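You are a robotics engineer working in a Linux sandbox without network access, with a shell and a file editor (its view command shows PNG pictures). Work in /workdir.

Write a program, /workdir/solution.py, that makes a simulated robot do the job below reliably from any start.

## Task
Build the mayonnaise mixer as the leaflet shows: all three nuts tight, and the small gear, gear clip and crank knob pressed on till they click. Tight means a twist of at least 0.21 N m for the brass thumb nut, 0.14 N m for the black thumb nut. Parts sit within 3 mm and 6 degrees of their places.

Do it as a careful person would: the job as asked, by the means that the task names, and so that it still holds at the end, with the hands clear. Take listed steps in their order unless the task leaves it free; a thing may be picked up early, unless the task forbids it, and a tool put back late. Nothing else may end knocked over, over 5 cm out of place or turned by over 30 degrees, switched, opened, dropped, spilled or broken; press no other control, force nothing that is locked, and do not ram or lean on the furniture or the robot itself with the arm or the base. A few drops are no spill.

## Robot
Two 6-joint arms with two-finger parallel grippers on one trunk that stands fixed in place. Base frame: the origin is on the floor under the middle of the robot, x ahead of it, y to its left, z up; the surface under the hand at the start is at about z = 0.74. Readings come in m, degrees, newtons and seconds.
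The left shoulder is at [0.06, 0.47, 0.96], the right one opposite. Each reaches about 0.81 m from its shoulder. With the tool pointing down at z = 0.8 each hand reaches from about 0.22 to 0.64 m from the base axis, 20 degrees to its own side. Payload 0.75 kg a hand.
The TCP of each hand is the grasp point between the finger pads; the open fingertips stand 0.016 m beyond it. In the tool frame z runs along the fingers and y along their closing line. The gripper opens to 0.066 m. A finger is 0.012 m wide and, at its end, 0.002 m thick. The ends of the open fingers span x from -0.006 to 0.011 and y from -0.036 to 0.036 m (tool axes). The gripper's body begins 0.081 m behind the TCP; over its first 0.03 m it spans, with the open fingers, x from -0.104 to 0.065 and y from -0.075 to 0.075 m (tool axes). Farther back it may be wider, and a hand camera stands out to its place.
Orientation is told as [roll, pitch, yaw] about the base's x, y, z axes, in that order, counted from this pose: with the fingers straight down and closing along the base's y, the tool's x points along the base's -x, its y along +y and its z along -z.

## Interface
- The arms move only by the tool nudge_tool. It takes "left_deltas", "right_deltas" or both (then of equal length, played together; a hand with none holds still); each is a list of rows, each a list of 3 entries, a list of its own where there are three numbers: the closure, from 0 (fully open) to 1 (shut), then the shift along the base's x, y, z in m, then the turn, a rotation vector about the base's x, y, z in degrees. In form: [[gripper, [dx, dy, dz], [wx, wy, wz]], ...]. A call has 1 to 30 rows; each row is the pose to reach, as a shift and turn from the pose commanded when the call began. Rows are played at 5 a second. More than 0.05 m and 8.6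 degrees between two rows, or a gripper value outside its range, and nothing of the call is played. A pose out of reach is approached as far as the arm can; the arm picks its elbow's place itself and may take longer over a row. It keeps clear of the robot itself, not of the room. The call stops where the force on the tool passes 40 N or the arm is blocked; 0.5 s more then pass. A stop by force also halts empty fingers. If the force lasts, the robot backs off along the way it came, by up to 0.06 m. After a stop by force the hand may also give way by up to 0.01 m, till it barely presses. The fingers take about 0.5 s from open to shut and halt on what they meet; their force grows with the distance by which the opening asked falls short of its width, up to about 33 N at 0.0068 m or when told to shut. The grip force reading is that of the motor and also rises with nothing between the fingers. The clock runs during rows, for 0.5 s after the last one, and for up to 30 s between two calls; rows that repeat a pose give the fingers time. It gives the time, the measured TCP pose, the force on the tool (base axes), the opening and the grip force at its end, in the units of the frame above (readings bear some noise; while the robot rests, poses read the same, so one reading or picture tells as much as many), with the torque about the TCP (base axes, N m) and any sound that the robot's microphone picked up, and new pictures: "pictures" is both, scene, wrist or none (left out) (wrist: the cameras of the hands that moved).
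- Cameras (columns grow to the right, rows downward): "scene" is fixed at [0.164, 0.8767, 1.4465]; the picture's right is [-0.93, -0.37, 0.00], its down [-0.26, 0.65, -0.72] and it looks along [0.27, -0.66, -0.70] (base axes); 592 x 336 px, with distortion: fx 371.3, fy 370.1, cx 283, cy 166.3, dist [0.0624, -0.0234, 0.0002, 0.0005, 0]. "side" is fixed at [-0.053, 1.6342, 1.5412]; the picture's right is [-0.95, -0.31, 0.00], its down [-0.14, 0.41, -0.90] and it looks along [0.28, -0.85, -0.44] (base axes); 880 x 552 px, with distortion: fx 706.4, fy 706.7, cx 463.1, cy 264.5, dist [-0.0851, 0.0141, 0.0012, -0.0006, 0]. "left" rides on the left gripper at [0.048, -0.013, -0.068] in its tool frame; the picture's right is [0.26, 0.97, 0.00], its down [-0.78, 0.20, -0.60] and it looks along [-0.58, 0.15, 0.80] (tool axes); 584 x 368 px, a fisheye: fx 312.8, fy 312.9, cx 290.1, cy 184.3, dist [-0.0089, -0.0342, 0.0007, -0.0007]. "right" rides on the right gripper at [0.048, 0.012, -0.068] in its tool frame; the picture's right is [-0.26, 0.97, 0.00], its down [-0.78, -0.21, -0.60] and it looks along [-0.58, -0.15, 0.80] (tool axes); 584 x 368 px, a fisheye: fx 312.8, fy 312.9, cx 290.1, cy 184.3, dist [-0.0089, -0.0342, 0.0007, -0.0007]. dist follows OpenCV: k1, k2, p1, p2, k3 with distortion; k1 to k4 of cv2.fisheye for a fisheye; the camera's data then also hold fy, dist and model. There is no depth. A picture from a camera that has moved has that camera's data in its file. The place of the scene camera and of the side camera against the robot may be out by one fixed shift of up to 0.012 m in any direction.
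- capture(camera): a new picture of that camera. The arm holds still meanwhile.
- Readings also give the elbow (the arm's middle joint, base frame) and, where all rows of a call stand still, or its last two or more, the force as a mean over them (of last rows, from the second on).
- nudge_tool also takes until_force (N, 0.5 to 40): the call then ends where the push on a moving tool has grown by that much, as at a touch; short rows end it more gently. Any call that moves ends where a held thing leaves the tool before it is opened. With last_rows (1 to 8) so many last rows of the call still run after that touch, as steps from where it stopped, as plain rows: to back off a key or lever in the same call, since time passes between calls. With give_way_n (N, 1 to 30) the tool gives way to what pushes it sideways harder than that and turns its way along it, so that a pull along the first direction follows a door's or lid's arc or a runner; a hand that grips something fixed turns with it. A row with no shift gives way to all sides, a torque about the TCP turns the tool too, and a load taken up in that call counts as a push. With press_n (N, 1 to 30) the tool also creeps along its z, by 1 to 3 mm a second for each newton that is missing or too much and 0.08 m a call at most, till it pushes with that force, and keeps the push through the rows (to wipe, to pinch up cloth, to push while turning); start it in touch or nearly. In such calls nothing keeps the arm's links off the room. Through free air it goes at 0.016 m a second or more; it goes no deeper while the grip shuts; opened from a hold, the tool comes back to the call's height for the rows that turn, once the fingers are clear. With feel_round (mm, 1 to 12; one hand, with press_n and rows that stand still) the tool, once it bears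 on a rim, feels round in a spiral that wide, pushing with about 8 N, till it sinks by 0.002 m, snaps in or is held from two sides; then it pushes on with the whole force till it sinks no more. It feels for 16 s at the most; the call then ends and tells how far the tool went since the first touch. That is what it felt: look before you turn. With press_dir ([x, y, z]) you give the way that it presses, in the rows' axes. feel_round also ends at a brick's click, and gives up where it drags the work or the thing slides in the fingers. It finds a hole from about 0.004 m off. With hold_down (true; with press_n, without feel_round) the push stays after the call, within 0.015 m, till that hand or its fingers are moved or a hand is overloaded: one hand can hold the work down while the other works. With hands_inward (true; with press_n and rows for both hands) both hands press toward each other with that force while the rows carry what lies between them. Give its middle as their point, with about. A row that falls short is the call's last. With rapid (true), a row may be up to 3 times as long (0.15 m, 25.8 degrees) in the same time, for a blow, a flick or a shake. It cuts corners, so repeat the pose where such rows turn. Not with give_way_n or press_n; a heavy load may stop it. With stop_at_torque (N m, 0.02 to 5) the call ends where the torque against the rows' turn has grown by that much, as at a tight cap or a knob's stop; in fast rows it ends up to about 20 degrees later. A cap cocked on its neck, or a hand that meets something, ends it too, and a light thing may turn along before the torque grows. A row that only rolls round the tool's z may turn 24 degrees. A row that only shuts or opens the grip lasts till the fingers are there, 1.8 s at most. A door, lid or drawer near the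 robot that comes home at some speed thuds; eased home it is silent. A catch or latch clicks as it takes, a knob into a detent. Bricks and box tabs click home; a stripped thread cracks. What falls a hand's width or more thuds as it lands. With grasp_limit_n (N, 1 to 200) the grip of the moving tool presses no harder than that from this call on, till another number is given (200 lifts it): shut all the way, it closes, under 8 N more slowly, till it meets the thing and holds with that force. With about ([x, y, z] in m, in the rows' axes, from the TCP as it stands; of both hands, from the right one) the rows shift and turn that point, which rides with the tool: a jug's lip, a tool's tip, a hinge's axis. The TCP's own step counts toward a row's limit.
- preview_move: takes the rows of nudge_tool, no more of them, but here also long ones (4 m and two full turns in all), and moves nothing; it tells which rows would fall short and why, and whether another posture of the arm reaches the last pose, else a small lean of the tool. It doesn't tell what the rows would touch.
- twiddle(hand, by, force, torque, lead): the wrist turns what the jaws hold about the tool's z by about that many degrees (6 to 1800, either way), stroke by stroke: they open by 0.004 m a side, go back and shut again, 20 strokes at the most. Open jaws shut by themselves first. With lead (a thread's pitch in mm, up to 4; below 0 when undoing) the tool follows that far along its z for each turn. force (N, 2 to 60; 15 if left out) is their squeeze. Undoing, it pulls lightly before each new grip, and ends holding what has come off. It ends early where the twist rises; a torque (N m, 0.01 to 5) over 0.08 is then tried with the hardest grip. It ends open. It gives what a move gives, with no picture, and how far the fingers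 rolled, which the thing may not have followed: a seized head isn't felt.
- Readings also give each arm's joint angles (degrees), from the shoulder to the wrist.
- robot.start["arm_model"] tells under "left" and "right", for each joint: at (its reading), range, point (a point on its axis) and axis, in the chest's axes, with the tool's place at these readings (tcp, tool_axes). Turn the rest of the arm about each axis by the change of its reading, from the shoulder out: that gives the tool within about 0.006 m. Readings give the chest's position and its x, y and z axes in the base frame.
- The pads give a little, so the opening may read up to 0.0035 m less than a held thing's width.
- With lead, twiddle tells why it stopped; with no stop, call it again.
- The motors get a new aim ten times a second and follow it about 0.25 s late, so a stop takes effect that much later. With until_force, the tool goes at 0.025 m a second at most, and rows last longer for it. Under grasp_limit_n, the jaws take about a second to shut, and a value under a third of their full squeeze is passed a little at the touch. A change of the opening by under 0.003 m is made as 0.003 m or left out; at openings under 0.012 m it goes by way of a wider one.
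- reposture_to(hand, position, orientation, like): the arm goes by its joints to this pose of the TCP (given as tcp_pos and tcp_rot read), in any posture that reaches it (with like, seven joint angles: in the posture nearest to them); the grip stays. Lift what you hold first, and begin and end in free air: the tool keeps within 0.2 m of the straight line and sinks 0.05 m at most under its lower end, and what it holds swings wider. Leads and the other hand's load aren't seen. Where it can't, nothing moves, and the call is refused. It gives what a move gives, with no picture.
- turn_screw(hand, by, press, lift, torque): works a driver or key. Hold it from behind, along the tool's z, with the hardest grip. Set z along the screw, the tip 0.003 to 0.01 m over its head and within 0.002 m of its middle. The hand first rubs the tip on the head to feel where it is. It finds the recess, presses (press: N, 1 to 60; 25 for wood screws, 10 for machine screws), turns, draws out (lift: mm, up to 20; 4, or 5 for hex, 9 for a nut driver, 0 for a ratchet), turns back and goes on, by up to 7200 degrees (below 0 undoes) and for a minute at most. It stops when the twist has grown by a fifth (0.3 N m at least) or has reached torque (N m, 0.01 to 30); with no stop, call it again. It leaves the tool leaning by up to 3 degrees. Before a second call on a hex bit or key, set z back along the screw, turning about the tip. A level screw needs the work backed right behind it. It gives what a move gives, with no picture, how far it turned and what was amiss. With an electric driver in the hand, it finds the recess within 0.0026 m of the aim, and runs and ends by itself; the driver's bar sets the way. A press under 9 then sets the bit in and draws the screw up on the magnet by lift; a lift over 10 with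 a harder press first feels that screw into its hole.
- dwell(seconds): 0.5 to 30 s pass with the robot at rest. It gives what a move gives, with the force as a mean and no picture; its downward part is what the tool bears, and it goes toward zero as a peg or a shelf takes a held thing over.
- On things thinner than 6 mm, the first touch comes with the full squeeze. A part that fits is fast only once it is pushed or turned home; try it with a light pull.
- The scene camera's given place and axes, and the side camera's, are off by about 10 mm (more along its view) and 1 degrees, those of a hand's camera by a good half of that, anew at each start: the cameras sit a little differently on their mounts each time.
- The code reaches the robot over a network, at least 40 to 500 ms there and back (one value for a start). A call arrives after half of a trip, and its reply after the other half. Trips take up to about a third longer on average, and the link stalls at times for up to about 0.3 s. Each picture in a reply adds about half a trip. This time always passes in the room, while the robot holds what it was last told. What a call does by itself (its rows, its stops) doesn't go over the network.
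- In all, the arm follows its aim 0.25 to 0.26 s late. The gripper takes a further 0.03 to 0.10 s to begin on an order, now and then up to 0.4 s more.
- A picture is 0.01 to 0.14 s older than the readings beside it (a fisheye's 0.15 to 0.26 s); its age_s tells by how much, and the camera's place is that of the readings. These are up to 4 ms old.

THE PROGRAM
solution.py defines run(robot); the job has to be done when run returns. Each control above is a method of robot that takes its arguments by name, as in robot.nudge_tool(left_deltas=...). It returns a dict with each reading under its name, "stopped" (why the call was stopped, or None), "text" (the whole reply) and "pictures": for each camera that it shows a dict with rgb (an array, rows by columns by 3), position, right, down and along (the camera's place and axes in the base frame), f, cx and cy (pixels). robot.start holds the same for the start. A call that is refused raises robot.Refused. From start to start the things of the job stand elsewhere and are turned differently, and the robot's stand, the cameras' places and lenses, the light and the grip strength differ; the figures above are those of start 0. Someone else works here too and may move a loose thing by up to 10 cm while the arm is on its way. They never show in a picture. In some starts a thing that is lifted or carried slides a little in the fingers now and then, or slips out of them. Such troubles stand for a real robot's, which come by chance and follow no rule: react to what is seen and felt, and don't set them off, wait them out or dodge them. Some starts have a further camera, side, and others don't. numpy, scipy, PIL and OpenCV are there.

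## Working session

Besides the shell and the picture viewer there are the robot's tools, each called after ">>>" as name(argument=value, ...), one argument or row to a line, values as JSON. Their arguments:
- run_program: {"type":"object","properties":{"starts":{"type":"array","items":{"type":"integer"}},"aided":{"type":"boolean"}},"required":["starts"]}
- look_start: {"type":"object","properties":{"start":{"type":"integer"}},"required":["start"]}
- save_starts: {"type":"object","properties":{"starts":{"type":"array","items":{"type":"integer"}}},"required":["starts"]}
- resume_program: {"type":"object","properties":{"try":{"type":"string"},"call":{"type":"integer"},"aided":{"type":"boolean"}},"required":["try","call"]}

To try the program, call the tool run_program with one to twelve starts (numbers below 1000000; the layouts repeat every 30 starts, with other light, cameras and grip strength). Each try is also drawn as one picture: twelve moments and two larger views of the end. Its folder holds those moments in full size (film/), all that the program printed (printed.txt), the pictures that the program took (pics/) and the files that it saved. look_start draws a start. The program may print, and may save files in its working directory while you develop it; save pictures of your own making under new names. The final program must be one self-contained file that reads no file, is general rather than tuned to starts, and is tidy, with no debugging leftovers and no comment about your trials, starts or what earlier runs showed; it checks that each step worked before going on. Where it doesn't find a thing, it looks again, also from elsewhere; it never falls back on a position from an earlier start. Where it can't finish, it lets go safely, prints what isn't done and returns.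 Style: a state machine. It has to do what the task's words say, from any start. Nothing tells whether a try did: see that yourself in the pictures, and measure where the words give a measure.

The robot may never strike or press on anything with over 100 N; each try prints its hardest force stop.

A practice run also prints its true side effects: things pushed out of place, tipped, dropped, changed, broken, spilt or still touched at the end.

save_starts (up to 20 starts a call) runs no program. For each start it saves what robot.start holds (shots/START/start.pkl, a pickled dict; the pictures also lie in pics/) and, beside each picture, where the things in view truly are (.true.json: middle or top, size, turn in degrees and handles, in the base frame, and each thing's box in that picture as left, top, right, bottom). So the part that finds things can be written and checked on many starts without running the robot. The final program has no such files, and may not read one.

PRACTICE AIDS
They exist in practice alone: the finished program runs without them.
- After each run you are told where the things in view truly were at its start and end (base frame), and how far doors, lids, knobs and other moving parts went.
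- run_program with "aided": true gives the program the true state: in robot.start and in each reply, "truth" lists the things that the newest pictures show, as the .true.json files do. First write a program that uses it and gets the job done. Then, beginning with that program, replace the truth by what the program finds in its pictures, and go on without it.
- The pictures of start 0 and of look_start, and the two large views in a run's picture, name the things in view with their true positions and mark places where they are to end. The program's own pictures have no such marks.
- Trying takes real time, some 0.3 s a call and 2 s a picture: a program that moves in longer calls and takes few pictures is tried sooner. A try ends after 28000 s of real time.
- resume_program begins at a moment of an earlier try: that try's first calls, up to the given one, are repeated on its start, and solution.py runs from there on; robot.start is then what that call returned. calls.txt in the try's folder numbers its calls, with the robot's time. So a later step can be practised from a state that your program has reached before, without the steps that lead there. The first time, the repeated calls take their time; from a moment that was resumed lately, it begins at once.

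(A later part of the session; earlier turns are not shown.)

```bash
cd /workdir; cat src/70_handling.py src/50_planning.py
```

```text
# ----------------------------------------------------------------------------
# What a hand does with a part.
# ----------------------------------------------------------------------------
THIN = 3.5    # the opening doesn't tell whether a thing thinner than this is held


def work_fingers(hand, width, **options):
    hand.set_opening(width)
    return hand.nudge([np.zeros(6)], **options)


def go_straight(hand, T, step=12.0, **options):
    reply = hand.straight_to(T, step, **options)
    if reply['stopped'] or hand.fell_short:
        raise Trouble(f'the {hand.name} hand did not get through ({reply["stopped"] or "out of reach"})')
    return reply


def squared(held, grip):
    """The pose of a part in the tool frame once the pads have centred it and set it square."""
    touch = apply(held, grip.touch)
    closing = held[:3, :3] @ grip.pose[:3, 1]
    return shift(y=-touch[1]) @ swing(closing, Y, touch) @ held


def holding(hand, grip):
    return hand.closure == 1 and abs(hand.opening - grip.width + 1.2) < 2.2


def grasp(hand, part, grip, T, obstacles, hiders):
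    """Takes a last look at a part that is about at that pose, and shuts the fingers on it. Gives its pose as seen."""
    hand.set_opening(grip.opening)
    view = look_from(hand, hand.joints_for(T @ grip.pose @ shift(z=-STANDOFF)), obstacles)
    fit = refit([view], part, T, hiders, 1.5, 1.5)
    note('last look', fit.score, fit.count, twist(fit.pose @ pose(grip.touch), T @ pose(grip.touch)))
    if fit.score < 0.3:
        raise Trouble(f'the {part.name} is not before the fingers')
    tool = fit.pose @ grip.pose @ shift(z=2.0 * (grip.width < THIN))
    go_straight(hand, tool @ shift(z=-20))
    hand.settle(tool @ shift(z=-20), (0, 0, 10), 1.2, 2)
    go_straight(hand, tool, 6)
    hand.settle(tool, (0, 0, 10), 1.5, 2)
    work_fingers(hand, 0)
    note('gripped', hand.opening, grip.width, twist(np.eye(4), inv(hand.tool) @ tool), hand.squeeze)
    if not holding(hand, grip):
        raise Trouble(f'the fingers missed the {part.name}')
    return fit.pose


def drag(hand, point, step):
    """Slides what the fingers hold at that point over its ground, bit by bit and with no more force than it takes.
    Gives the shift that it has made."""
    begin, gone, force = hand.tool, np.zeros(3), 6.0
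    for _ in range(30):
        if (step - gone) @ unit(step) < 2 or force > 26 or hand.reply['stopped']:
            break
        way, before = unit(step - gone), gone
        hand.follow(hand.joints_for(pose(gone + way * [[2], [4]]) @ begin), push=hand.pushing(force * way, point), touching=True)
        gone = (apply(hand.tool, point) - apply(begin, point)) * (1, 1, 0)
        note('drag', force, gone, twist(hand.tool, begin)[2:], hand.opening, hand.reply[hand.name + '_contact_force'], [t['centre'] + [t['yaw'], t['tilt']] for t in LOG.truth.get('gear deck', [])])
        force += np.interp((gone - before) @ way, (1, 3, 5, 9), (2, 0, 0, -2))
    ease(hand)
    return (apply(hand.tool, point) - apply(begin, point)) * (1, 1, 0)


def measure_load(hand, part, grip):
    """Finds where the part is in the fingers; it may have slid or swung between the pads."""
    view, held = hand.view(), hand.load[1]
    view.pose, view.blockers = hand.mount, view.blockers[:1]
    down, touch = -hand.tool[2, :3] * (1, 0, 1), apply(held, grip.touch)

    def fit(slide, swung):
        guess = pose(slide * down) @ turn(swung * Y, touch) @ held
        found = fit_shape([view], part.shape, guess, [1.5, 0.4, 1.5, 1.5, 4, 2], 10, pivot=grip.touch, axes=held[:3, :3].T)
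        found.score -= 0.04 * bool(slide or swung)
        return found
    best = max((fit(slide, swung) for slide in (0, 3.5, 7) for swung in (0, -7, 7, -15, 15)), key=lambda found: found.score)
    note('in hand', best.score, best.count, hand.opening, twist(best.pose @ pose(grip.touch), held @ pose(grip.touch)))
    if grip.width < THIN and best.score < 0.25:
        work_fingers(hand, grip.opening)
    if not holding(hand, grip):
        raise Trouble(f'the {part.name} is not in the fingers')
    if best.score > 0.3:
        hand.load = part.shape, best.pose


def height_over(hand, goal):
    """How far the held part is above its goal."""
    return float((hand.tool @ hand.load[1])[2, 3] - goal[2, 3])


def tool_for(hand, goal, above=0.0):
    return shift(z=above) @ goal @ inv(hand.load[1])


def bear_down(hand, goal, force, circle=0.0, **options):
    """Pushes the held part straight down from the height where it is. It goes round its goal in a widening
    spiral meanwhile if a radius is given."""
    tip = hand.load[1][:3, 3]
    miss = (goal[:3, 3] - apply(hand.tool, tip)) * (1, 1, 0)
    turns = np.linspace(0, 3, 22) if circle else np.zeros(1)
    spiral = circle * np.sqrt(turns / 3)[:, None] * spin(2, 360 * turns)[:, :3, 0]
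    path = hand.joints + hand.wrist_step(tip, miss + np.vstack([[np.zeros(3)] * 2, spiral, [np.zeros(3)]]))
    hand.side[1] = 1
    ramp = np.minimum(np.arange(1, len(path) + 1) / 3, 1)[:, None]
    return hand.follow(path, push=ramp * hand.pushing(-force * Z, tip), touching=True, **options)


def slide_on(hand, goal, depth, entered):
    """Lowers the held part onto its peg or into its hole, which begins at that height over the goal. False if it
    doesn't get down to the height at which it has entered."""
    tip = hand.load[1][:3, 3]
    hand.steer(tool_for(hand, goal, depth + 3.5), tip)
    hand.settle(tool_for(hand, goal, depth + 3), tip)
    note('aimed', twist(hand.tool @ hand.load[1], goal))
    hand.steer(tool_for(hand, goal, max(depth - 4.5, -0.5)), tip, 2.0, touching=True)
    for circle in (0, 2, 3.5, 5):
        note('entering', circle, height_over(hand, goal) - depth, twist(hand.tool @ hand.load[1], goal)[:2])
        if height_over(hand, goal) < entered or hand.reply['stopped']:
            break
        bear_down(hand, goal, 4.5, circle)
    return height_over(hand, goal) < entered


def push_home(hand, goal, within):
    """Takes a part that has entered its place down till it is that near its seat, if it can."""
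    tip = hand.load[1][:3, 3]
    if height_over(hand, goal) > 3:
        along = shift(z=-height_over(hand, goal)) @ hand.tool
        hand.steer(blend(along, tool_for(hand, goal), 0.3), tip, 3.0, touching=True)
    for force, circle, near in ((3, 0, 0.8), (6, 1.5, within - 0.8), (9, 2.5, within)):
        note('seating', force, twist(hand.tool @ hand.load[1], goal))
        if height_over(hand, goal) < near:
            break
        bear_down(hand, goal, force, circle)


def press_down(hand, goal, forces, clicks):
    """Bears down harder and harder till more than so many clicks have been heard, or the fingers slide past the goal."""
    for force in forces:
        if hand.clicks > clicks or height_over(hand, goal) < -3 or hand.reply['stopped']:
            break
        bear_down(hand, goal, force, rest=3)
        note('press', force, twist(hand.tool @ hand.load[1], goal), brief(hand.reply))
    ease(hand)
    return hand.clicks > clicks


def ease(hand):
    """Takes the push off."""
    hand.follow([hand.joints], touching=True)


def back_off(hand):
    """Leaves a place with open fingers along the tool, or with a load straight up, as far as the arm can."""
    hand.straight_to(shift(z=LIFT) @ hand.tool if hand.load else hand.tool @ shift(z=-STANDOFF), 9)


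def pressing_tools(top):
    """Tool poses in which the lower corners of the fingertips touch a level top, and each one's corner in the tool frame."""
    way, lean = grid(np.arange(0, 360, 15), np.arange(-60, 61, 10))
    corners = np.column_stack([4 + 5.5 * np.sign(lean), 0 * way, 0 * way + FINGERTIP])
    return top @ spin(2, way) @ spin(1, 180 - lean) @ pose(-corners), corners


def best_stroke(hand, centre, G, opening, obstacles):
    """The best clockwise sweep about the z axis of a pose that the arm can make with the tool at G in it: its worth,
    where it begins, and how many degrees it has. A long one is good, and so is a bent elbow."""
    ways = -np.arange(0, 360, 5)
    tools = centre @ spin(2, ways) @ G
    q = hand.joints_for(tools)
    ok = (hand.margin(q) > 2) & (q[:, 4] > 22) & (np.abs(np.roll(q, -1, 0) - q).max(1) < 16)
    ok[ok] = clearance(tools[ok], gripper_points(opening), obstacles, 14.0) > 1.5
    strokes = []
    for bend in (36, 44, 52, 60):
        fine = np.tile(ok & (q[:, 2] > bend), 2)
        lengths = [5 * max(np.argmin(fine[k:]) - 1, 0) for k in range(len(ways))]
        strokes.append((np.log(max(max(lengths) - 12, 0.1)) + bend / 22, ways[np.argmax(lengths)], max(lengths)))
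    return max(strokes)


def sweep(hand, centre, G, begin, end, sink=0.0, pace=7.8, **options):
    """Turns the tool about the z axis of a pose, from one way to another, while it sinks."""
    shares = np.linspace(0, 1, 2 + int(abs(end - begin) / pace))[1:]
    return hand.follow(hand.joints_for(shift(z=-sink * shares) @ centre @ spin(2, begin + (end - begin) * shares) @ G), **options)


# ----------------------------------------------------------------------------
# Planning: clearance, ways through free air, and places to look from.
# ----------------------------------------------------------------------------
GAZE = unit([0, -0.24, 1])    # where a thing is best seen in a hand camera: just beyond the fingertips
STANDOFF = 42.0    # how far behind its grip the tool takes a last look
LIFT = 32.0    # how far a part is lifted off its ground


class Trouble(Exception):
    """A step can't be done the way it was tried."""


def distances(points, obstacles, far):
    """How far each point is from the (shape, pose) obstacles, up to a limit."""
    free = np.full(len(points), float(far))
    x, y, z = points.T.copy()
    for shape, T in obstacles if len(points) else ():
        skin = apply(T, shape.skin)
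        low, high = skin.min(0) - far, skin.max(0) + far
        near = np.flatnonzero((z < high[2]) & (y > low[1]) & (y < high[1]) & (x > low[0]) & (x < high[0]))
        if len(near):
            free[near] = np.minimum(free[near], shape.distance(apply(inv(T), points[near])))
    return free


def clearance(poses, points, obstacles, far=60.0):
    """For each pose of the points: how far they stay from the obstacles, beyond the room that they need."""
    free = distances(apply(poses, points[:, :3]).reshape(-1, 3), obstacles, far)
    return (free.reshape(len(poses), len(points)) - points[:, 3]).min(1)


def moving_points(hand):
    points = gripper_points(max(hand.opening, FULL_OPENING * (1 - hand.closure)))
    if hand.load:
        points = np.vstack([points, np.pad(apply(hand.load[1], hand.load[0].skin), ((0, 0), (0, 1)))])
    return points


def travel(hand, q, obstacles, room=20.0, **options):
    """Goes to a posture through free air, in an arch as high as it has to be."""
    points, begin = moving_points(hand), hand.joints
    best = None
    for rise in (0, 6, 12, 20, 30, 42):
        up = np.array([0, -rise, 0, 0, 0, 0])
        corners = [begin + 0.04 * (q - begin) + up, q + 0.04 * (begin - q) + up, q] if rise else [q]
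        fine = np.concatenate([np.linspace(a, b, 2 + int(np.abs(b - a).max() / 2.5)) for a, b in zip([begin] + corners, corners)])
        poses = hand.tool_at(fine)
        free = clearance(poses, points, obstacles)
        need = np.minimum.reduce([np.full(len(fine), room)] + [
            free[end] - 2 + 0.25 * np.linalg.norm(poses[:, :3, 3] - poses[end, :3, 3], axis=1) for end in (0, -1)])
        spare = (free - need).min()
        if best is None or spare > best[0]:
            best = spare, corners
        if spare > 0:
            break
    reply = hand.swing_through(best[1], **options)
    if reply['stopped'] or hand.fell_short:
        raise Trouble(f'the {hand.name} arm did not get through ({reply["stopped"] or "out of reach"})')
    return reply


def lookouts(hand, point, distance, obstacles, room=15.0):
    """The postures from which the hand's camera sees the point: joints, and the direction from point to camera."""
    way, lean, roll = grid(np.arange(0, 360, 30), np.arange(5, 66, 10), np.arange(0, 360, 20))
    frames = pose(point) @ spin(2, way) @ spin(1, lean) @ shift(z=distance)
    tools = frames @ spin(2, roll) @ swing(GAZE, -Z) @ inv(hand.mount)
    q = hand.joints_for(tools)
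    ok = hand.margin(q) > 3
    ok[ok] = clearance(tools[ok], moving_points(hand), obstacles) > room
    return q[ok], frames[ok, :3, 2]


def effort(hand, q, begin=None):
    """About the seconds that it takes to get to each posture."""
    return np.linalg.norm((q - (hand.joints if begin is None else begin)) * (1.3, 1.3, 1, 0.8, 0.8, 0.8), axis=-1) / 37


def look_from(hand, q, obstacles):
    travel(hand, q, obstacles, rest=2, pictures='wrist')
    return hand.view()


def access(hand, tools, opening, rise, obstacles, care=1.0):
    """For each tool pose, what it costs to come and go there: with open fingers along the tool, and from above.
    A stretched arm moves less exactly, which counts as much as the care."""
    stations = np.stack([tools @ shift(z=-back) for back in (0, 10, 24, STANDOFF)] + [shift(z=rise) @ tools], 1)
    q = hand.joints_for(stations)
    spare = hand.margin(q).min(1)
    cost = np.where((spare > 0) & (np.ptp(q, axis=1).max(1) < 50), 3 / (2 + np.abs(spare)), np.inf)
    points, free = gripper_points(opening), np.full(len(tools), np.inf)
    for k in range(4):
        ok = np.isfinite(cost)
        free[ok] = np.minimum(free[ok], clearance(stations[ok, k], points, obstacles, 14.0) - 0.5 * k)
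        cost[free < 0.3] = np.inf
    stretch = (np.maximum(70 - q[:, 0, 2], 0) / 26) ** 2
    return cost + 3 / (0.7 + np.clip(free, 0, 4)) + (q[:, 0, 3] / 150) ** 2 + (q[:, 0, 5] / 300) ** 2 + care * stretch


def grip_costs(hand, grips, poses, rise, obstacles, care=1.0):
    """The cost of access for each grip (rows) with the part at each pose (columns)."""
    tools = poses @ np.array([grip.pose for grip in grips])[:, None]
    openings = np.array([grip.opening for grip in grips])
    costs = np.zeros(tools.shape[:2])
    for opening in set(openings):
        rows = openings == opening
        costs[rows] = access(hand, tools[rows].reshape(-1, 4, 4), opening, rise, obstacles, care).reshape(-1, len(poses))
    return costs


@dataclass
class Hold:
    """A hand's grip on a part, and the pose of the part that suits it best out of several."""
    cost: float
    hand: Hand
    grip: Grip
    pose: np.ndarray


def holds(hands, part, poses, rise, obstacles, care=1.0, extra=0.0):
    """A hold for each hand and grip."""
    return [Hold(grip.cost / 2 + row.min(), hand, grip, poses[row.argmin()]) for hand in hands
            for grip, row in zip(part.grips, grip_costs(hand, part.grips, poses, rise, obstacles, care) + extra)]


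def choice_of(options):
    """The best holds, no two of them with the same hand and lean."""
    kept = {}
    for hold in sorted(options, key=lambda hold: hold.cost):
        if np.isfinite(hold.cost):
            kept.setdefault((hold.hand, hold.grip.lean), hold)
    return list(kept.values())[:14]


def resting_poses(part, tilt, things):
    """Poses at that tilt on free spots of the tray. Those of one row differ only by a turn about the part's axis."""
    spots = np.column_stack(grid(np.arange(-155, 120, 12), np.arange(-380, 381, 12), [8]))
    reach = np.linalg.norm(apply(spin(1, tilt), part.shape.skin - part.middle)[:, :2], axis=1).max()
    spots = spots[(distances(spots, things, reach + 20) > reach + 12) & (off_tray(spots) < -reach - 3)] * (1, 1, 0)
    lying = spin(1, tilt) @ pose(-part.middle)
    lying = shift(z=-apply(lying, part.shape.skin)[:, 2].min()) @ lying
    ways, twins = (np.arange(0, 360, 30), (0, 180)) if tilt else ([0], np.arange(0, 360, 15))
    return (pose(spots[::1 + len(spots) // 36])[:, None] @ spin(2, ways) @ lying).reshape(-1, 1, 4, 4) @ spin(2, twins)


def plan_stopover(part, takes, gives, things, obstacles):
    """Where to put the part down so that it can be taken anew for one of the holds that give it to its place:
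    the cost in all, the hold that takes it now, and its pose there."""
    def costs_at(poses, hold):
        costs = grip_costs(hold.hand, [hold.grip], poses.reshape(-1, 4, 4), LIFT, obstacles, 0.5)
        return hold.cost + hold.grip.cost / 2 + costs.reshape(poses.shape[:2])
    best, takes = (np.inf, None, None), choice_of(takes)
    for tilt in part.rests:
        poses = resting_poses(part, tilt, things)
        if len(poses) and takes and (tilt <= 90 or best[1] is None):
            onward = np.min([costs_at(poses, hold).min(1) for hold in choice_of(gives)] + [np.full(len(poses), 30)], 0)
            costs = np.array([costs_at(poses, hold) for hold in takes]) + onward[:, None]
            k, row, twin = np.unravel_index(costs.argmin(), costs.shape)
            best = min(best, (costs.min(), takes[k], poses[row, twin]), key=lambda plan: plan[0])
    return best
```

```bash
cd /workdir; cat src/40_arm.py src/35_parts.py
```

```text
# ----------------------------------------------------------------------------
# The arms: kinematics, their errors as the pictures show them, and moves that allow for the joints' friction.
# ----------------------------------------------------------------------------
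SIDE = {'left': 1, 'right': -1}
UPPER_ARM, FOREARM, HAND, CRANK = np.hypot(300, 60), 300.0, 200.0, np.degrees(np.arctan2(60, 300))
FLANGE = spin(1, 90)
LOWEST, HIGHEST = np.array([-120, -80, 27, -165, 14, -170]), np.array([120, 66, 160, 165, 122, 170])
PLAY = np.array([0.29, 0.07, 0.18, 0.12, 0.13, 0.25])    # how far a joint trails its command,
DRAG = np.array([0, 0.08, 0.057, 0, 0, 0])    # and how much further for the weight that it bears
SAG = np.array([0, 0.145, 0.096, 0.3, 0.3, 0])
STIFFNESS = np.array([1.6, 5.3, 4.3, 1.5, 1.6, 0.54])    # N m for each degree


def joint_frames(q):
    """The frames after each of the six joints, and the tool's, from the shoulder."""
    frames = [spin(2, q[..., 0])]
    frames.append(frames[-1] @ spin(1, q[..., 1] + CRANK))
    frames.append(frames[-1] @ shift(z=UPPER_ARM) @ spin(1, q[..., 2] - CRANK - 90))
    frames.append(frames[-1] @ shift(x=FOREARM) @ spin(0, q[..., 3]))
    frames.append(frames[-1] @ spin(1, q[..., 4]))
    frames.append(frames[-1] @ spin(0, q[..., 5]))
    return frames + [frames[-1] @ shift(x=HAND) @ FLANGE]


def joints_for(T):
    """The joint angles for tool poses told from the shoulder. Out of reach, the elbow comes out straight."""
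    way = apply(T, -HAND * Z)
    far = np.clip(np.linalg.norm(way, axis=-1), 50, UPPER_ARM + FOREARM - 1e-6)
    bend = 180 - np.degrees(np.arccos((UPPER_ARM ** 2 + FOREARM ** 2 - far ** 2) / (2 * UPPER_ARM * FOREARM)))
    lift = np.degrees(np.arccos((UPPER_ARM ** 2 + far ** 2 - FOREARM ** 2) / (2 * UPPER_ARM * far)))
    arm = [heading(way), angle(way, Z) - lift - CRANK, bend + CRANK]
    M = inv(spin(2, arm[0]) @ spin(1, arm[1] + arm[2] - 90)) @ T @ inv(FLANGE)
    wrist = [np.arctan2(M[..., 1, 0], -M[..., 2, 0]), np.arccos(np.clip(M[..., 0, 0], -1, 1)), np.arctan2(M[..., 0, 1], M[..., 0, 2])]
    return np.stack(arm + [np.degrees(a) for a in wrist], -1)


def jacobian(q, point=(0, 0, 0)):
    """For a degree of each joint: the shift of a point that rides with the tool, and the turn."""
    frames = np.array(joint_frames(q))
    axes = frames[np.arange(6), :3, (2, 1, 1, 0, 1, 0)]
    return np.column_stack([np.radians(np.cross(axes, apply(frames[6], point) - frames[:6, :3, 3])), axes]).T


def command_for(q, side):
    """The command that brings the joints to q from that side."""
    lever = jacobian(q, (0, 0, -160))[2]
    return q + SAG * lever + side * (PLAY + DRAG * np.abs(lever))


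class Hand:
    def __init__(self, robot, name, origin):
        self.robot, self.name = robot, name
        self.shoulder = 1000 * (np.array(robot.start['chest position']) + robot.start['arm_model'][name]['point'][1])
        self.clicks = 0    # how many have been heard
        self.read(robot.start)
        self.told_mount = inv(pose(self.shoulder) @ joint_frames(self.reading)[-1]) @ View(robot.start['pictures'][name]).pose
        # The shoulder's place, the joints' offsets, and the shift and turn of the camera on its mount.
        self.expected = np.r_[self.shoulder - origin, np.zeros(12)]
        self.doubt = np.array([25, 25, 15, 2, 2, 2, 3, 3, 3, 5, 5, 5, 0.5, 0.5, 0.5])
        self.errors = self.expected.copy()
        self.sightings = []
        self.side = np.zeros(6)    # the way that each joint last went
        self.lead = command_for(self.joints, self.side) - self.joints    # how far its command is ahead of it
        self.closure = 0.0
        self.load = None    # the shape in the fingers, and its pose in the tool frame
        self.cast = np.zeros(2)

    def read(self, reply):
        self.reply = reply
        axes = Rotation.from_euler('xyz', reply[self.name + '_tcp_rot'], degrees=True).as_matrix() @ np.diag([-1, 1, -1])
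        T = pose(1000 * np.array(reply[self.name + '_tcp_pos']) - self.shoulder, axes)
        sign = -SIDE[self.name]
        q = np.delete(reply[self.name + '_joint angles'], 2) * (sign, 1, 1, sign, 1, sign)
        J = jacobian(q)
        self.reading = q + np.linalg.solve(J.T @ J + np.eye(6), J.T @ twist(T, joint_frames(q)[-1]))
        self.opening, self.squeeze = 1000 * reply[self.name + '_opening'], reply[self.name + '_grasp_force']
        self.clicks += any(word in str(reply.get('heard')) for word in ('snap', 'click'))

    @property
    def joints(self):
        return self.reading + self.errors[3:9]

    @property
    def mount(self):
        return pose(self.errors[9:12]) @ turn(self.errors[12:], self.told_mount[:3, 3]) @ self.told_mount

    @property
    def tool(self):
        return self.tool_at(self.joints)

    def tool_at(self, q):
        return pose(self.errors[:3]) @ joint_frames(q)[-1]

    def joints_for(self, T):
        return joints_for(pose(-self.errors[:3]) @ T)

    def margin(self, q):
        """How many degrees the joints have to spare; below zero where the arm can't take that posture."""
        q = q - self.errors[3:9] * (1, 1, 0, 1, 1, 1)
        spare = np.minimum(q - LOWEST, HIGHEST - q)
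        spare[..., 2] -= max(self.errors[5], 0)
        return spare.min(-1)

    def learn(self):
        """Finds the errors that best explain where the camera was seen to be."""
        trust = np.ones(len(self.sightings))
        for _ in range(4):
            normal = np.diag(self.doubt ** -2.0)
            pull = normal @ (self.expected - self.errors)
            for k, (reading, camera, spread) in enumerate(self.sightings):
                q, mount = reading + self.errors[3:9], self.mount
                tool = self.tool_at(q)
                J = np.column_stack([np.eye(6, 3), jacobian(q, mount[:3, 3]), np.kron(np.eye(2), tool[:3, :3])])
                miss, weight = twist(camera, tool @ mount), np.linalg.inv(spread)
                normal += trust[k] * J.T @ weight @ J
                pull += trust[k] * J.T @ weight @ miss
                trust[k] = 1 / (1 + miss @ weight @ miss / 25) if _ else 1
            self.errors = self.errors + np.linalg.solve(normal, pull)

    def follow(self, path, rest=0, push=0.0, touching=False, **options):
        """Goes through the joint angles of the path, leading each joint by its play and by the push. In free air,
        where the arm comes to rest tells how far off its command is. Gives the last reply."""
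        begin = here = self.joints
        side, aims = self.side, [here + self.lead]
        for q, extra in zip(path, np.broadcast_to(push, np.shape(path))):
            goes = np.abs(q - here) > 0.04
            here, side = np.where(goes, q, here), np.where(goes, np.sign(q - here), side)
            aims.append(command_for(here, side) + extra)
        poses = list(joint_frames(np.array(aims) - self.errors[3:9])[-1])
        rows = poses[:1]
        for A, B in zip(poses, poses[1:]):
            count = int(np.ceil(max(np.divide(gap(A, B), (49, 8.4))) / (3 if options.get('rapid') else 1) + 1e-9))
            rows += [blend(A, B, (k + 1) / count) for k in range(count)]
        rows += rows[-1:] * rest
        while len(rows) > 1:
            last = len(rows) <= 31
            count = len(rows) - 1 if last else min(30, len(rows) - 5)
            self.nudge([twist(T, rows[0]) for T in rows[1:count + 1]], **{k: v for k, v in options.items() if last or k != 'pictures'})
            if self.reply['stopped'] or self.fell_short:
                self.forget_command()
                return self.reply
            rows = rows[count:]
        trust = 0.0 if touching else 0.6 if np.abs(here - begin).max() < 8 else 1.0
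        self.side, self.lead = side, aims[-1] + trust * (command_for(self.joints, side) - aims[-1]) - self.joints
        return self.reply

    def forget_command(self):
        self.side = np.zeros(6)
        self.lead = command_for(self.joints, self.side) - self.joints

    def nudge(self, steps, **options):
        rows = [[self.closure, [float(a) / 1000 for a in step[:3]], [float(a) for a in step[3:]]] for step in steps]
        before = self.reading
        self.read(self.robot.nudge_tool(**{self.name + '_deltas': rows}, **options))
        self.lead = self.lead + before - self.reading
        return self.reply

    @property
    def fell_short(self):
        return any('out of reach' in key for key in self.reply)

    def set_opening(self, width):
        self.closure = float(np.clip(1 - width / FULL_OPENING, 0, 1))

    def swing_through(self, corners, speed=1.0, **options):
        """Goes by the joints through these postures, starting and ending gently."""
        corners = np.array([self.joints, *corners])
        fine = np.concatenate([np.linspace(a, b, 12, endpoint=False) for a, b in zip(corners, corners[1:])] + [corners[-1:]])
        poses = self.tool_at(fine)
        steps = twist(poses[1:], poses[:-1])
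        cost = np.maximum(np.linalg.norm(steps[:, :3], axis=1) / 38, np.linalg.norm(steps[:, 3:], axis=1) / 7.5) / speed
        done = np.r_[0, np.cumsum(cost + 1e-6)]
        pace = np.ones(int(np.ceil(done[-1] + 1.2)))
        pace[[0, -1]] = 0.4
        marks = np.cumsum(pace) / pace.sum() * done[-1]
        return self.follow(np.column_stack([np.interp(marks, done, joint) for joint in fine.T]), **options)

    def straight_to(self, T, step=12.0, **options):
        begin = self.tool
        count = int(np.ceil(max(np.divide(gap(begin, T), (step, 4))) + 1e-9))
        return self.follow(self.joints_for(np.array([blend(begin, T, (k + 1) / count) for k in range(count)])), **options)

    def wrist_step(self, point, aside, roll=(0, 0, 0)):
        """The joints' steps that shift a point of the tool a little sideways, by the light wrist joints mostly."""
        weights = np.array([1, 1, 0.3, 0.4, 0.4, 1.5])
        J = weights[:, None] * jacobian(self.joints, point)
        goal = weights * np.concatenate([aside, np.broadcast_to(roll, np.shape(aside))], -1)
        return goal @ J @ np.linalg.inv(J.T @ J + np.diag([300, 3000, 600, 0.1, 0.1, 0.1]))

    def steer(self, T, point, step=3.0, **options):
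        """Takes a point of the tool to where the pose T has it. The wrist makes up for a small miss sideways."""
        miss = twist(T @ pose(point), self.tool @ pose(point))
        if norm(miss[:2]) > 3.5 or norm(miss[3:]) > 2:
            return self.straight_to(T, step, **options)
        aside = self.wrist_step(point, miss[:3] * (1, 1, 0), miss[3:])
        fall = miss[2] - jacobian(self.joints, point)[2] @ aside
        shares = np.linspace(0, 1, 2 + int(abs(fall) / step))[1:]
        return self.follow(self.joints_for(shift(z=shares * fall * (abs(fall) > 0.7)) @ self.tool) + aside, **options)

    def settle(self, T, point, within=0.7, tries=3, height=1.8):
        """Steers till the point is that near its place, sideways and in height."""
        for _ in range(tries):
            miss = apply(T, point) - apply(self.tool, point)
            if norm(miss[:2]) < within and abs(miss[2]) < height:
                break
            self.steer(shift(z=-miss[2] * (abs(miss[2]) < height)) @ T, point)

    def pushing(self, force, point):
        """How far the joints' commands have to lead for a point of the tool to push with that force."""
        return np.degrees(force @ jacobian(self.joints, point)[:3]) / 1000 / STIFFNESS

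    def view(self):
        """The hand camera's picture where the hand is, with the camera's true pose."""
        if self.name not in self.reply.get('pictures', ()):
            self.reply = {**self.reply, 'pictures': self.robot.capture(camera=self.name)['pictures']}
        view = View(self.reply['pictures'][self.name])
        view.hand, view.pose, view.cast = self, self.tool @ self.mount, self.cast
        view.blockers = [(finger_shape(self.opening), inv(self.mount))]
        if self.load:
            view.blockers.append((self.load[0], inv(self.mount) @ self.load[1]))
        return view


# ----------------------------------------------------------------------------
# The parts: how they look, where the fingers may take them, and where they go.
# ----------------------------------------------------------------------------
@dataclass
class Grip:
    pose: np.ndarray    # of the tool, in the part's frame
    touch: np.ndarray    # the point between the pads, in the part's frame
    lean: float
    width: float
    opening: float
    cost: float


def grips(touch, width, ways=(0,), most_lean=60, cost=0.0, depths=(10, 6, 3), slacks=(14, 7), floor=-99.0):
    """The ways to take a part at one spot: closing across each of these ways, leaning, more or less deep, but
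    with no corner of the fingertips under the floor."""
    found = []
    for lean in (lean for a in (0, 10, *range(20, 141, 8)) if a <= most_lean for lean in {a, -a}):
        sin, cos = abs(np.sin(np.radians(lean))), max(np.cos(np.radians(lean)), 0.01)
        deepest = (touch[2] - floor - 7.5 * sin) / cos
        for depth in sorted({min(depth, deepest) for depth in depths if deepest > 1}):
            found += [Grip(pose(touch) @ spin(2, way) @ spin(1, 180 + lean) @ shift(x=-1.5, z=depth - FINGERTIP), np.array(touch, float),
                           lean, width, min(width + slack, FULL_OPENING), cost + (lean / 55) ** 2 + 3 / (depth + 1) + 4 / slack)
                      for way in ways for slack in slacks]
    return found


class Part:
    """A kind of part. Its frame has z along its axis, from its lower end. Its tint is the logarithm of red and of
    blue over green, and its period is the turn that leaves it the same. It is looked for at its tilts, after a fall
    at its tumbles too, and it may be put down at its rests."""

    def __init__(self, name, shape, grips, tint=None, period=0.0, tilts=(0,), tumbles=(), rests=(0,)):
        self.name, self.shape, self.grips, self.tint, self.period = name, shape, grips, tint, period
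        self.tilts, self.tumbles, self.rests = tilts, tumbles, rests
        low, high = shape.skin.min(0), shape.skin.max(0)
        self.size = norm(high - low)
        points = np.column_stack(grid(*np.linspace(low, high, 24).T))
        core = points[shape.distance(points, opaque=True) < -1.2]
        self.middle, self.core = core.mean(0), core[::1 + len(core) // 150]
        self.spins = spin(2, np.arange(0, 360, period or 15))


def base():
    by_post = [grip for at in POSTS[:2] for z in (40, 60, 80)
               for grip in grips((*at, z), 17.4, range(0, 360, 20), 92, z / 30, (9,), (20,)) if abs(grip.lean) > 40]
    return Part('base', BASE, by_post, period=360)


def jar():
    s = Shape(3).circle(55.2, 74.5).circle(51.2, 74.5).circle(51.2, 3.2).circle(55.2, 0, weight=0.5).line((0, 0, 0), (0, 0, 74), 55.2)
    s.tube(55.2, 0, 75, bore=51.2, opaque=False).tube(55.2, 0, 3.2, opaque=False)
    s.spacing = 1
    s.rod(9.05, 3.2, 25.3).circle(9.05, 25.3).circle(6.1, 25.3).circle(9.05, 3.2, weight=0.5)
    return Part('jar', s, grips((53.2, 0, 62), 4, (90, 270), 52, depths=(12,), slacks=(20,)))


def beater():
    s = Shape(1).rod(3.75, 76.9, 109.5).circle(2.75, 111).rod(3.75, 0, 57.6, weight=0.4).tube(2.75, 109, 111)
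    s.rod(6.8, 57.6, 76.9).circle(6.8, 76.9).circle(6.8, 57.6, weight=0.5).tube(36, 5, 52, opaque=False)
    s.spacing = 2.5
    for T in spin(2, np.arange(6) * 60):
        for a, b in (((6, 0, 59.9), (33.2, 0, 49.7)), ((35.2, 0, 44.7), (35.2, 0, 8.4)), ((32.2, 0, 5.4), (22, 0, 5.4))):
            s.line(*apply(T, [a, b]), 0.9, weight=0.5)
    return Part('beater', s, grips((0, 0, 70), 13.6, (0, 15, 30, 45), depths=(7,), slacks=(16,)), period=60, tumbles=(9,))


def collar():
    s = Shape(2.5).circle(58.2, 13.4).circle(44.1, 13.4).circle(58.2, 6.9).circle(44.1, 0, weight=0.6).circle(49, 0, weight=0.5)
    s.tube(58.2, 6.9, 13.4, bore=44.1).tube(49, 0, 8, bore=44.1)
    return Part('collar', s, grips((51.1, 0, 10), 14.1, (90, 270), 52, depths=(8, 4)), (0.48, -0.53), tilts=(0, 11))


def deck():
    corners = [(-45.1, -100.2), (12.1, -100.2), (12.1, -22.1), (114.2, -22.1), (114.2, 22.1), (12.1, 22.1), (12.1, 100.2), (-45.1, 100.2)]
    s = Shape(2.5).outline(corners, 9.8).outline(corners, 0, weight=0.4).box(-45.1, 12.1, -100.2, 100.2, 0, 9.8).box(7, 114.2, -22.1, 22.1, 0, 9.8)
    s.spacing = 1.2
    for side in (1, -1):
        s.circle(8, 9.8, (-15, side * 85)).circle(15, 9.8, (-28, side * 24)).circle(8.65, 9.8, (-28, side * 24))
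    s.circle(8, 9.8)
    for x, top in ((33.1, 28), (93.8, 42)):
        s.rod(3.85, 9.8, top - 1, (x, 0)).circle(3.15, top, (x, 0), weight=0.5)
    across_bar = [grip for y in (38, -38) for grip in grips((-16.5, y, 5), 57.2, (90, 270), 52, 0.5, (9,), (14,))]
    return Part('deck', s, grips((26, 0, 5), 44.2, (0, 180), 52, depths=(9,)) + across_bar, (0.04, -0.11), period=360)


def nut(name, r, tint, tilts):
    s = Shape(1).circle(r, 15).circle(r, 5.5).rod(r, 5.5, 15).circle(4.35, 15)
    s.rod(8.5, 0, 5.5, weight=0.5).circle(8.5, 0, weight=0.5).circle(4.35, 0, weight=0.5)
    return Part(name, s, grips((0, 0, 10.5), 2 * r, most_lean=140, depths=(7, 3.5), floor=2), tint,
                tilts=tilts, tumbles=(23, 40, 90, 180), rests=(0, 90))


def small_gear():
    s = Shape(1).teeth(10, 9.6, 15, 10, 2.2, 0.6).rod(8.4, 10, 20.2).circle(8.4, 20.2)
    return Part('small gear', s, grips((0, 0, 17.5), 16.8, (0, 18), 44, depths=(6,), slacks=(16, 8), floor=11.3)
                + grips((0, 0, 7.5), 28.8, (0,), 36, 0.5, depths=(6,), floor=1.3), GREY, 36, (0, 20, 39))


def middle_gear():
    s = Shape(1.3).teeth(16, 17, 22.3, 9.7, 2.1, 0.56).circle(4.35, 9.7, weight=2)
    return Part('middle gear', s, grips((0, 0, 7.5), 44, (0, 11.25), depths=(6,), floor=1.3), (-0.45, 0.48), 22.5, (0, 10, 21, 33))


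def clip():
    s = Shape(0.8).rod(8.5, 0, 11.8).circle(8.5, 0).circle(8.5, 11.8).circle(6.5, 13.9).tube(6.5, 11, 13.9).circle(4, 0, weight=0.5)
    return Part('clip', s, grips((0, 0, 8.5), 17, depths=(7,), floor=1.5) + grips((0, 0, 7), 17, most_lean=140, cost=1.0, depths=(5,)),
                GREY, tumbles=(90, 180), rests=(0, 90))


def large_gear():
    s = Shape(2).teeth(32, 37.5, 42.4, 10, 2.1, 0.6)
    s.spacing = 1
    s.rod(11.8, 10, 22).circle(11.8, 22).circle(11.8, 10, weight=0.5).circle(4.4, 22).add(PIN)
    return Part('large gear', s, grips((0, 0, 19), 23.6, range(0, 360, 15), depths=(7,), slacks=(12,), floor=11.3), (1.2, -0.13), 360, (0, 12))


def knob():
    s = Shape(1).rod(8.5, 0, 30).line((0, 0, 30), (0, 0, 36), 8.5, end_radius=11.5).rod(11.5, 36, 49.5).tube(8.5, 29, 37)
    s.circle(8.5, 0).circle(5.5, 0).circle(11.5, 36, weight=0.5).circle(9.8, 49.5, radius=1.7).tube(9.8, 49, 50).tube(9.8, 49, 51.2, opaque=False)
    return Part('knob', s, grips((0, 0, 42), 23, most_lean=140) + grips((0, 0, 21), 17, most_lean=132, cost=0.3, depths=(6, 3)),
                (0.25, -0.39), tilts=(0, 85), tumbles=(70, 100, 180), rests=(0, 85))


def dripper(name, tint):
    s = Shape(1.3).rod(14.9, 11.1, 53.6).circle(14.9, 53.6).circle(11.5, 53.6).circle(14.9, 11.1).rod(4.9, 0, 11.1).circle(4.9, 0)
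    return Part(name, s, grips((0, 0, 42), 29.8, most_lean=140, depths=(11, 7, 3.5)) + grips((0, 0, 26), 29.8, most_lean=124, cost=0.3, depths=(9,)),
                tint, tilts=(0, 90), tumbles=(70, 110, 180), rests=(0, 90))


def needle():
    s = Shape(1).rod(1.6, 0, 46.7, weight=0.7).rod(7.8, 46.7, 58.2).circle(7.8, 46.7).circle(7.8, 58.2, weight=0.7)
    s.circle(5.8, 60.1, weight=0.7).tube(5.8, 57, 60.1)
    by_shaft = [grip for z in (15, 26, 37) for grip in grips((0, 0, z), 3.2, most_lean=140, cost=5.0, depths=(0.09 * z + 1,), slacks=(10,))]
    return Part('needle', s, grips((0, 0, 53), 15.6, most_lean=140, depths=(6, 4, 2)) + by_shaft, GREY,
                tilts=(0, 70, 83, 96, 109, 180), rests=(83, 120))


def leaflet():
    """The leaflet on its easel, with the lines that are printed on it."""
    def at(y, up):
        return up * 0.5, y, up * 0.866
    s = Shape(5).hull([at(y, up) for y in (211, -211) for up in (0, 305)] + [(170, 211, 0), (170, -211, 0)])
    for y, low, high, weight in ((211, 3, 305, 0.5), (-211, 3, 305, 0.5), (120, 12, 276, 0.5), (39, 12, 276, 0.5), (-108, 17, 78, 4), (-177, 17, 78, 4)):
        s.line(at(y, low), at(y, high), weight=weight)
    for up, left, right, weight in ((3, 211, -211, 1), (100, 201, -201, 0.5), (17, -108, -177, 4), (78, -108, -177, 4)):
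        s.line(at(left, up), at(right, up), weight=weight)
    board = Part('leaflet', s, [], period=360)
    board.middle, board.size = np.array(at(-142, 48)), 180
    return board


CRANK_PIN, GREY = (29.1, 0), (0.01, 0.0)
PIN = Shape(0.7).rod(3.95, 10, 21.3, CRANK_PIN).circle(3.95, 21.3, CRANK_PIN).circle(3.95, 10, CRANK_PIN).circle(2.9, 22.5, CRANK_PIN)
PARTS = {part.name: part for part in (
    base(), jar(), beater(), collar(), deck(), nut('brass nut', 14.7, (0.28, -1.08), (0, 23, 40, 57, 73, 90)),
    small_gear(), middle_gear(), clip(), large_gear(), nut('black nut', 13.3, GREY, (0,)), knob(),
    dripper('oil dripper', (0.25, -1.5)), dripper('lemon dripper', (-0.55, -0.91)), needle())}
LEAFLET = leaflet()
```

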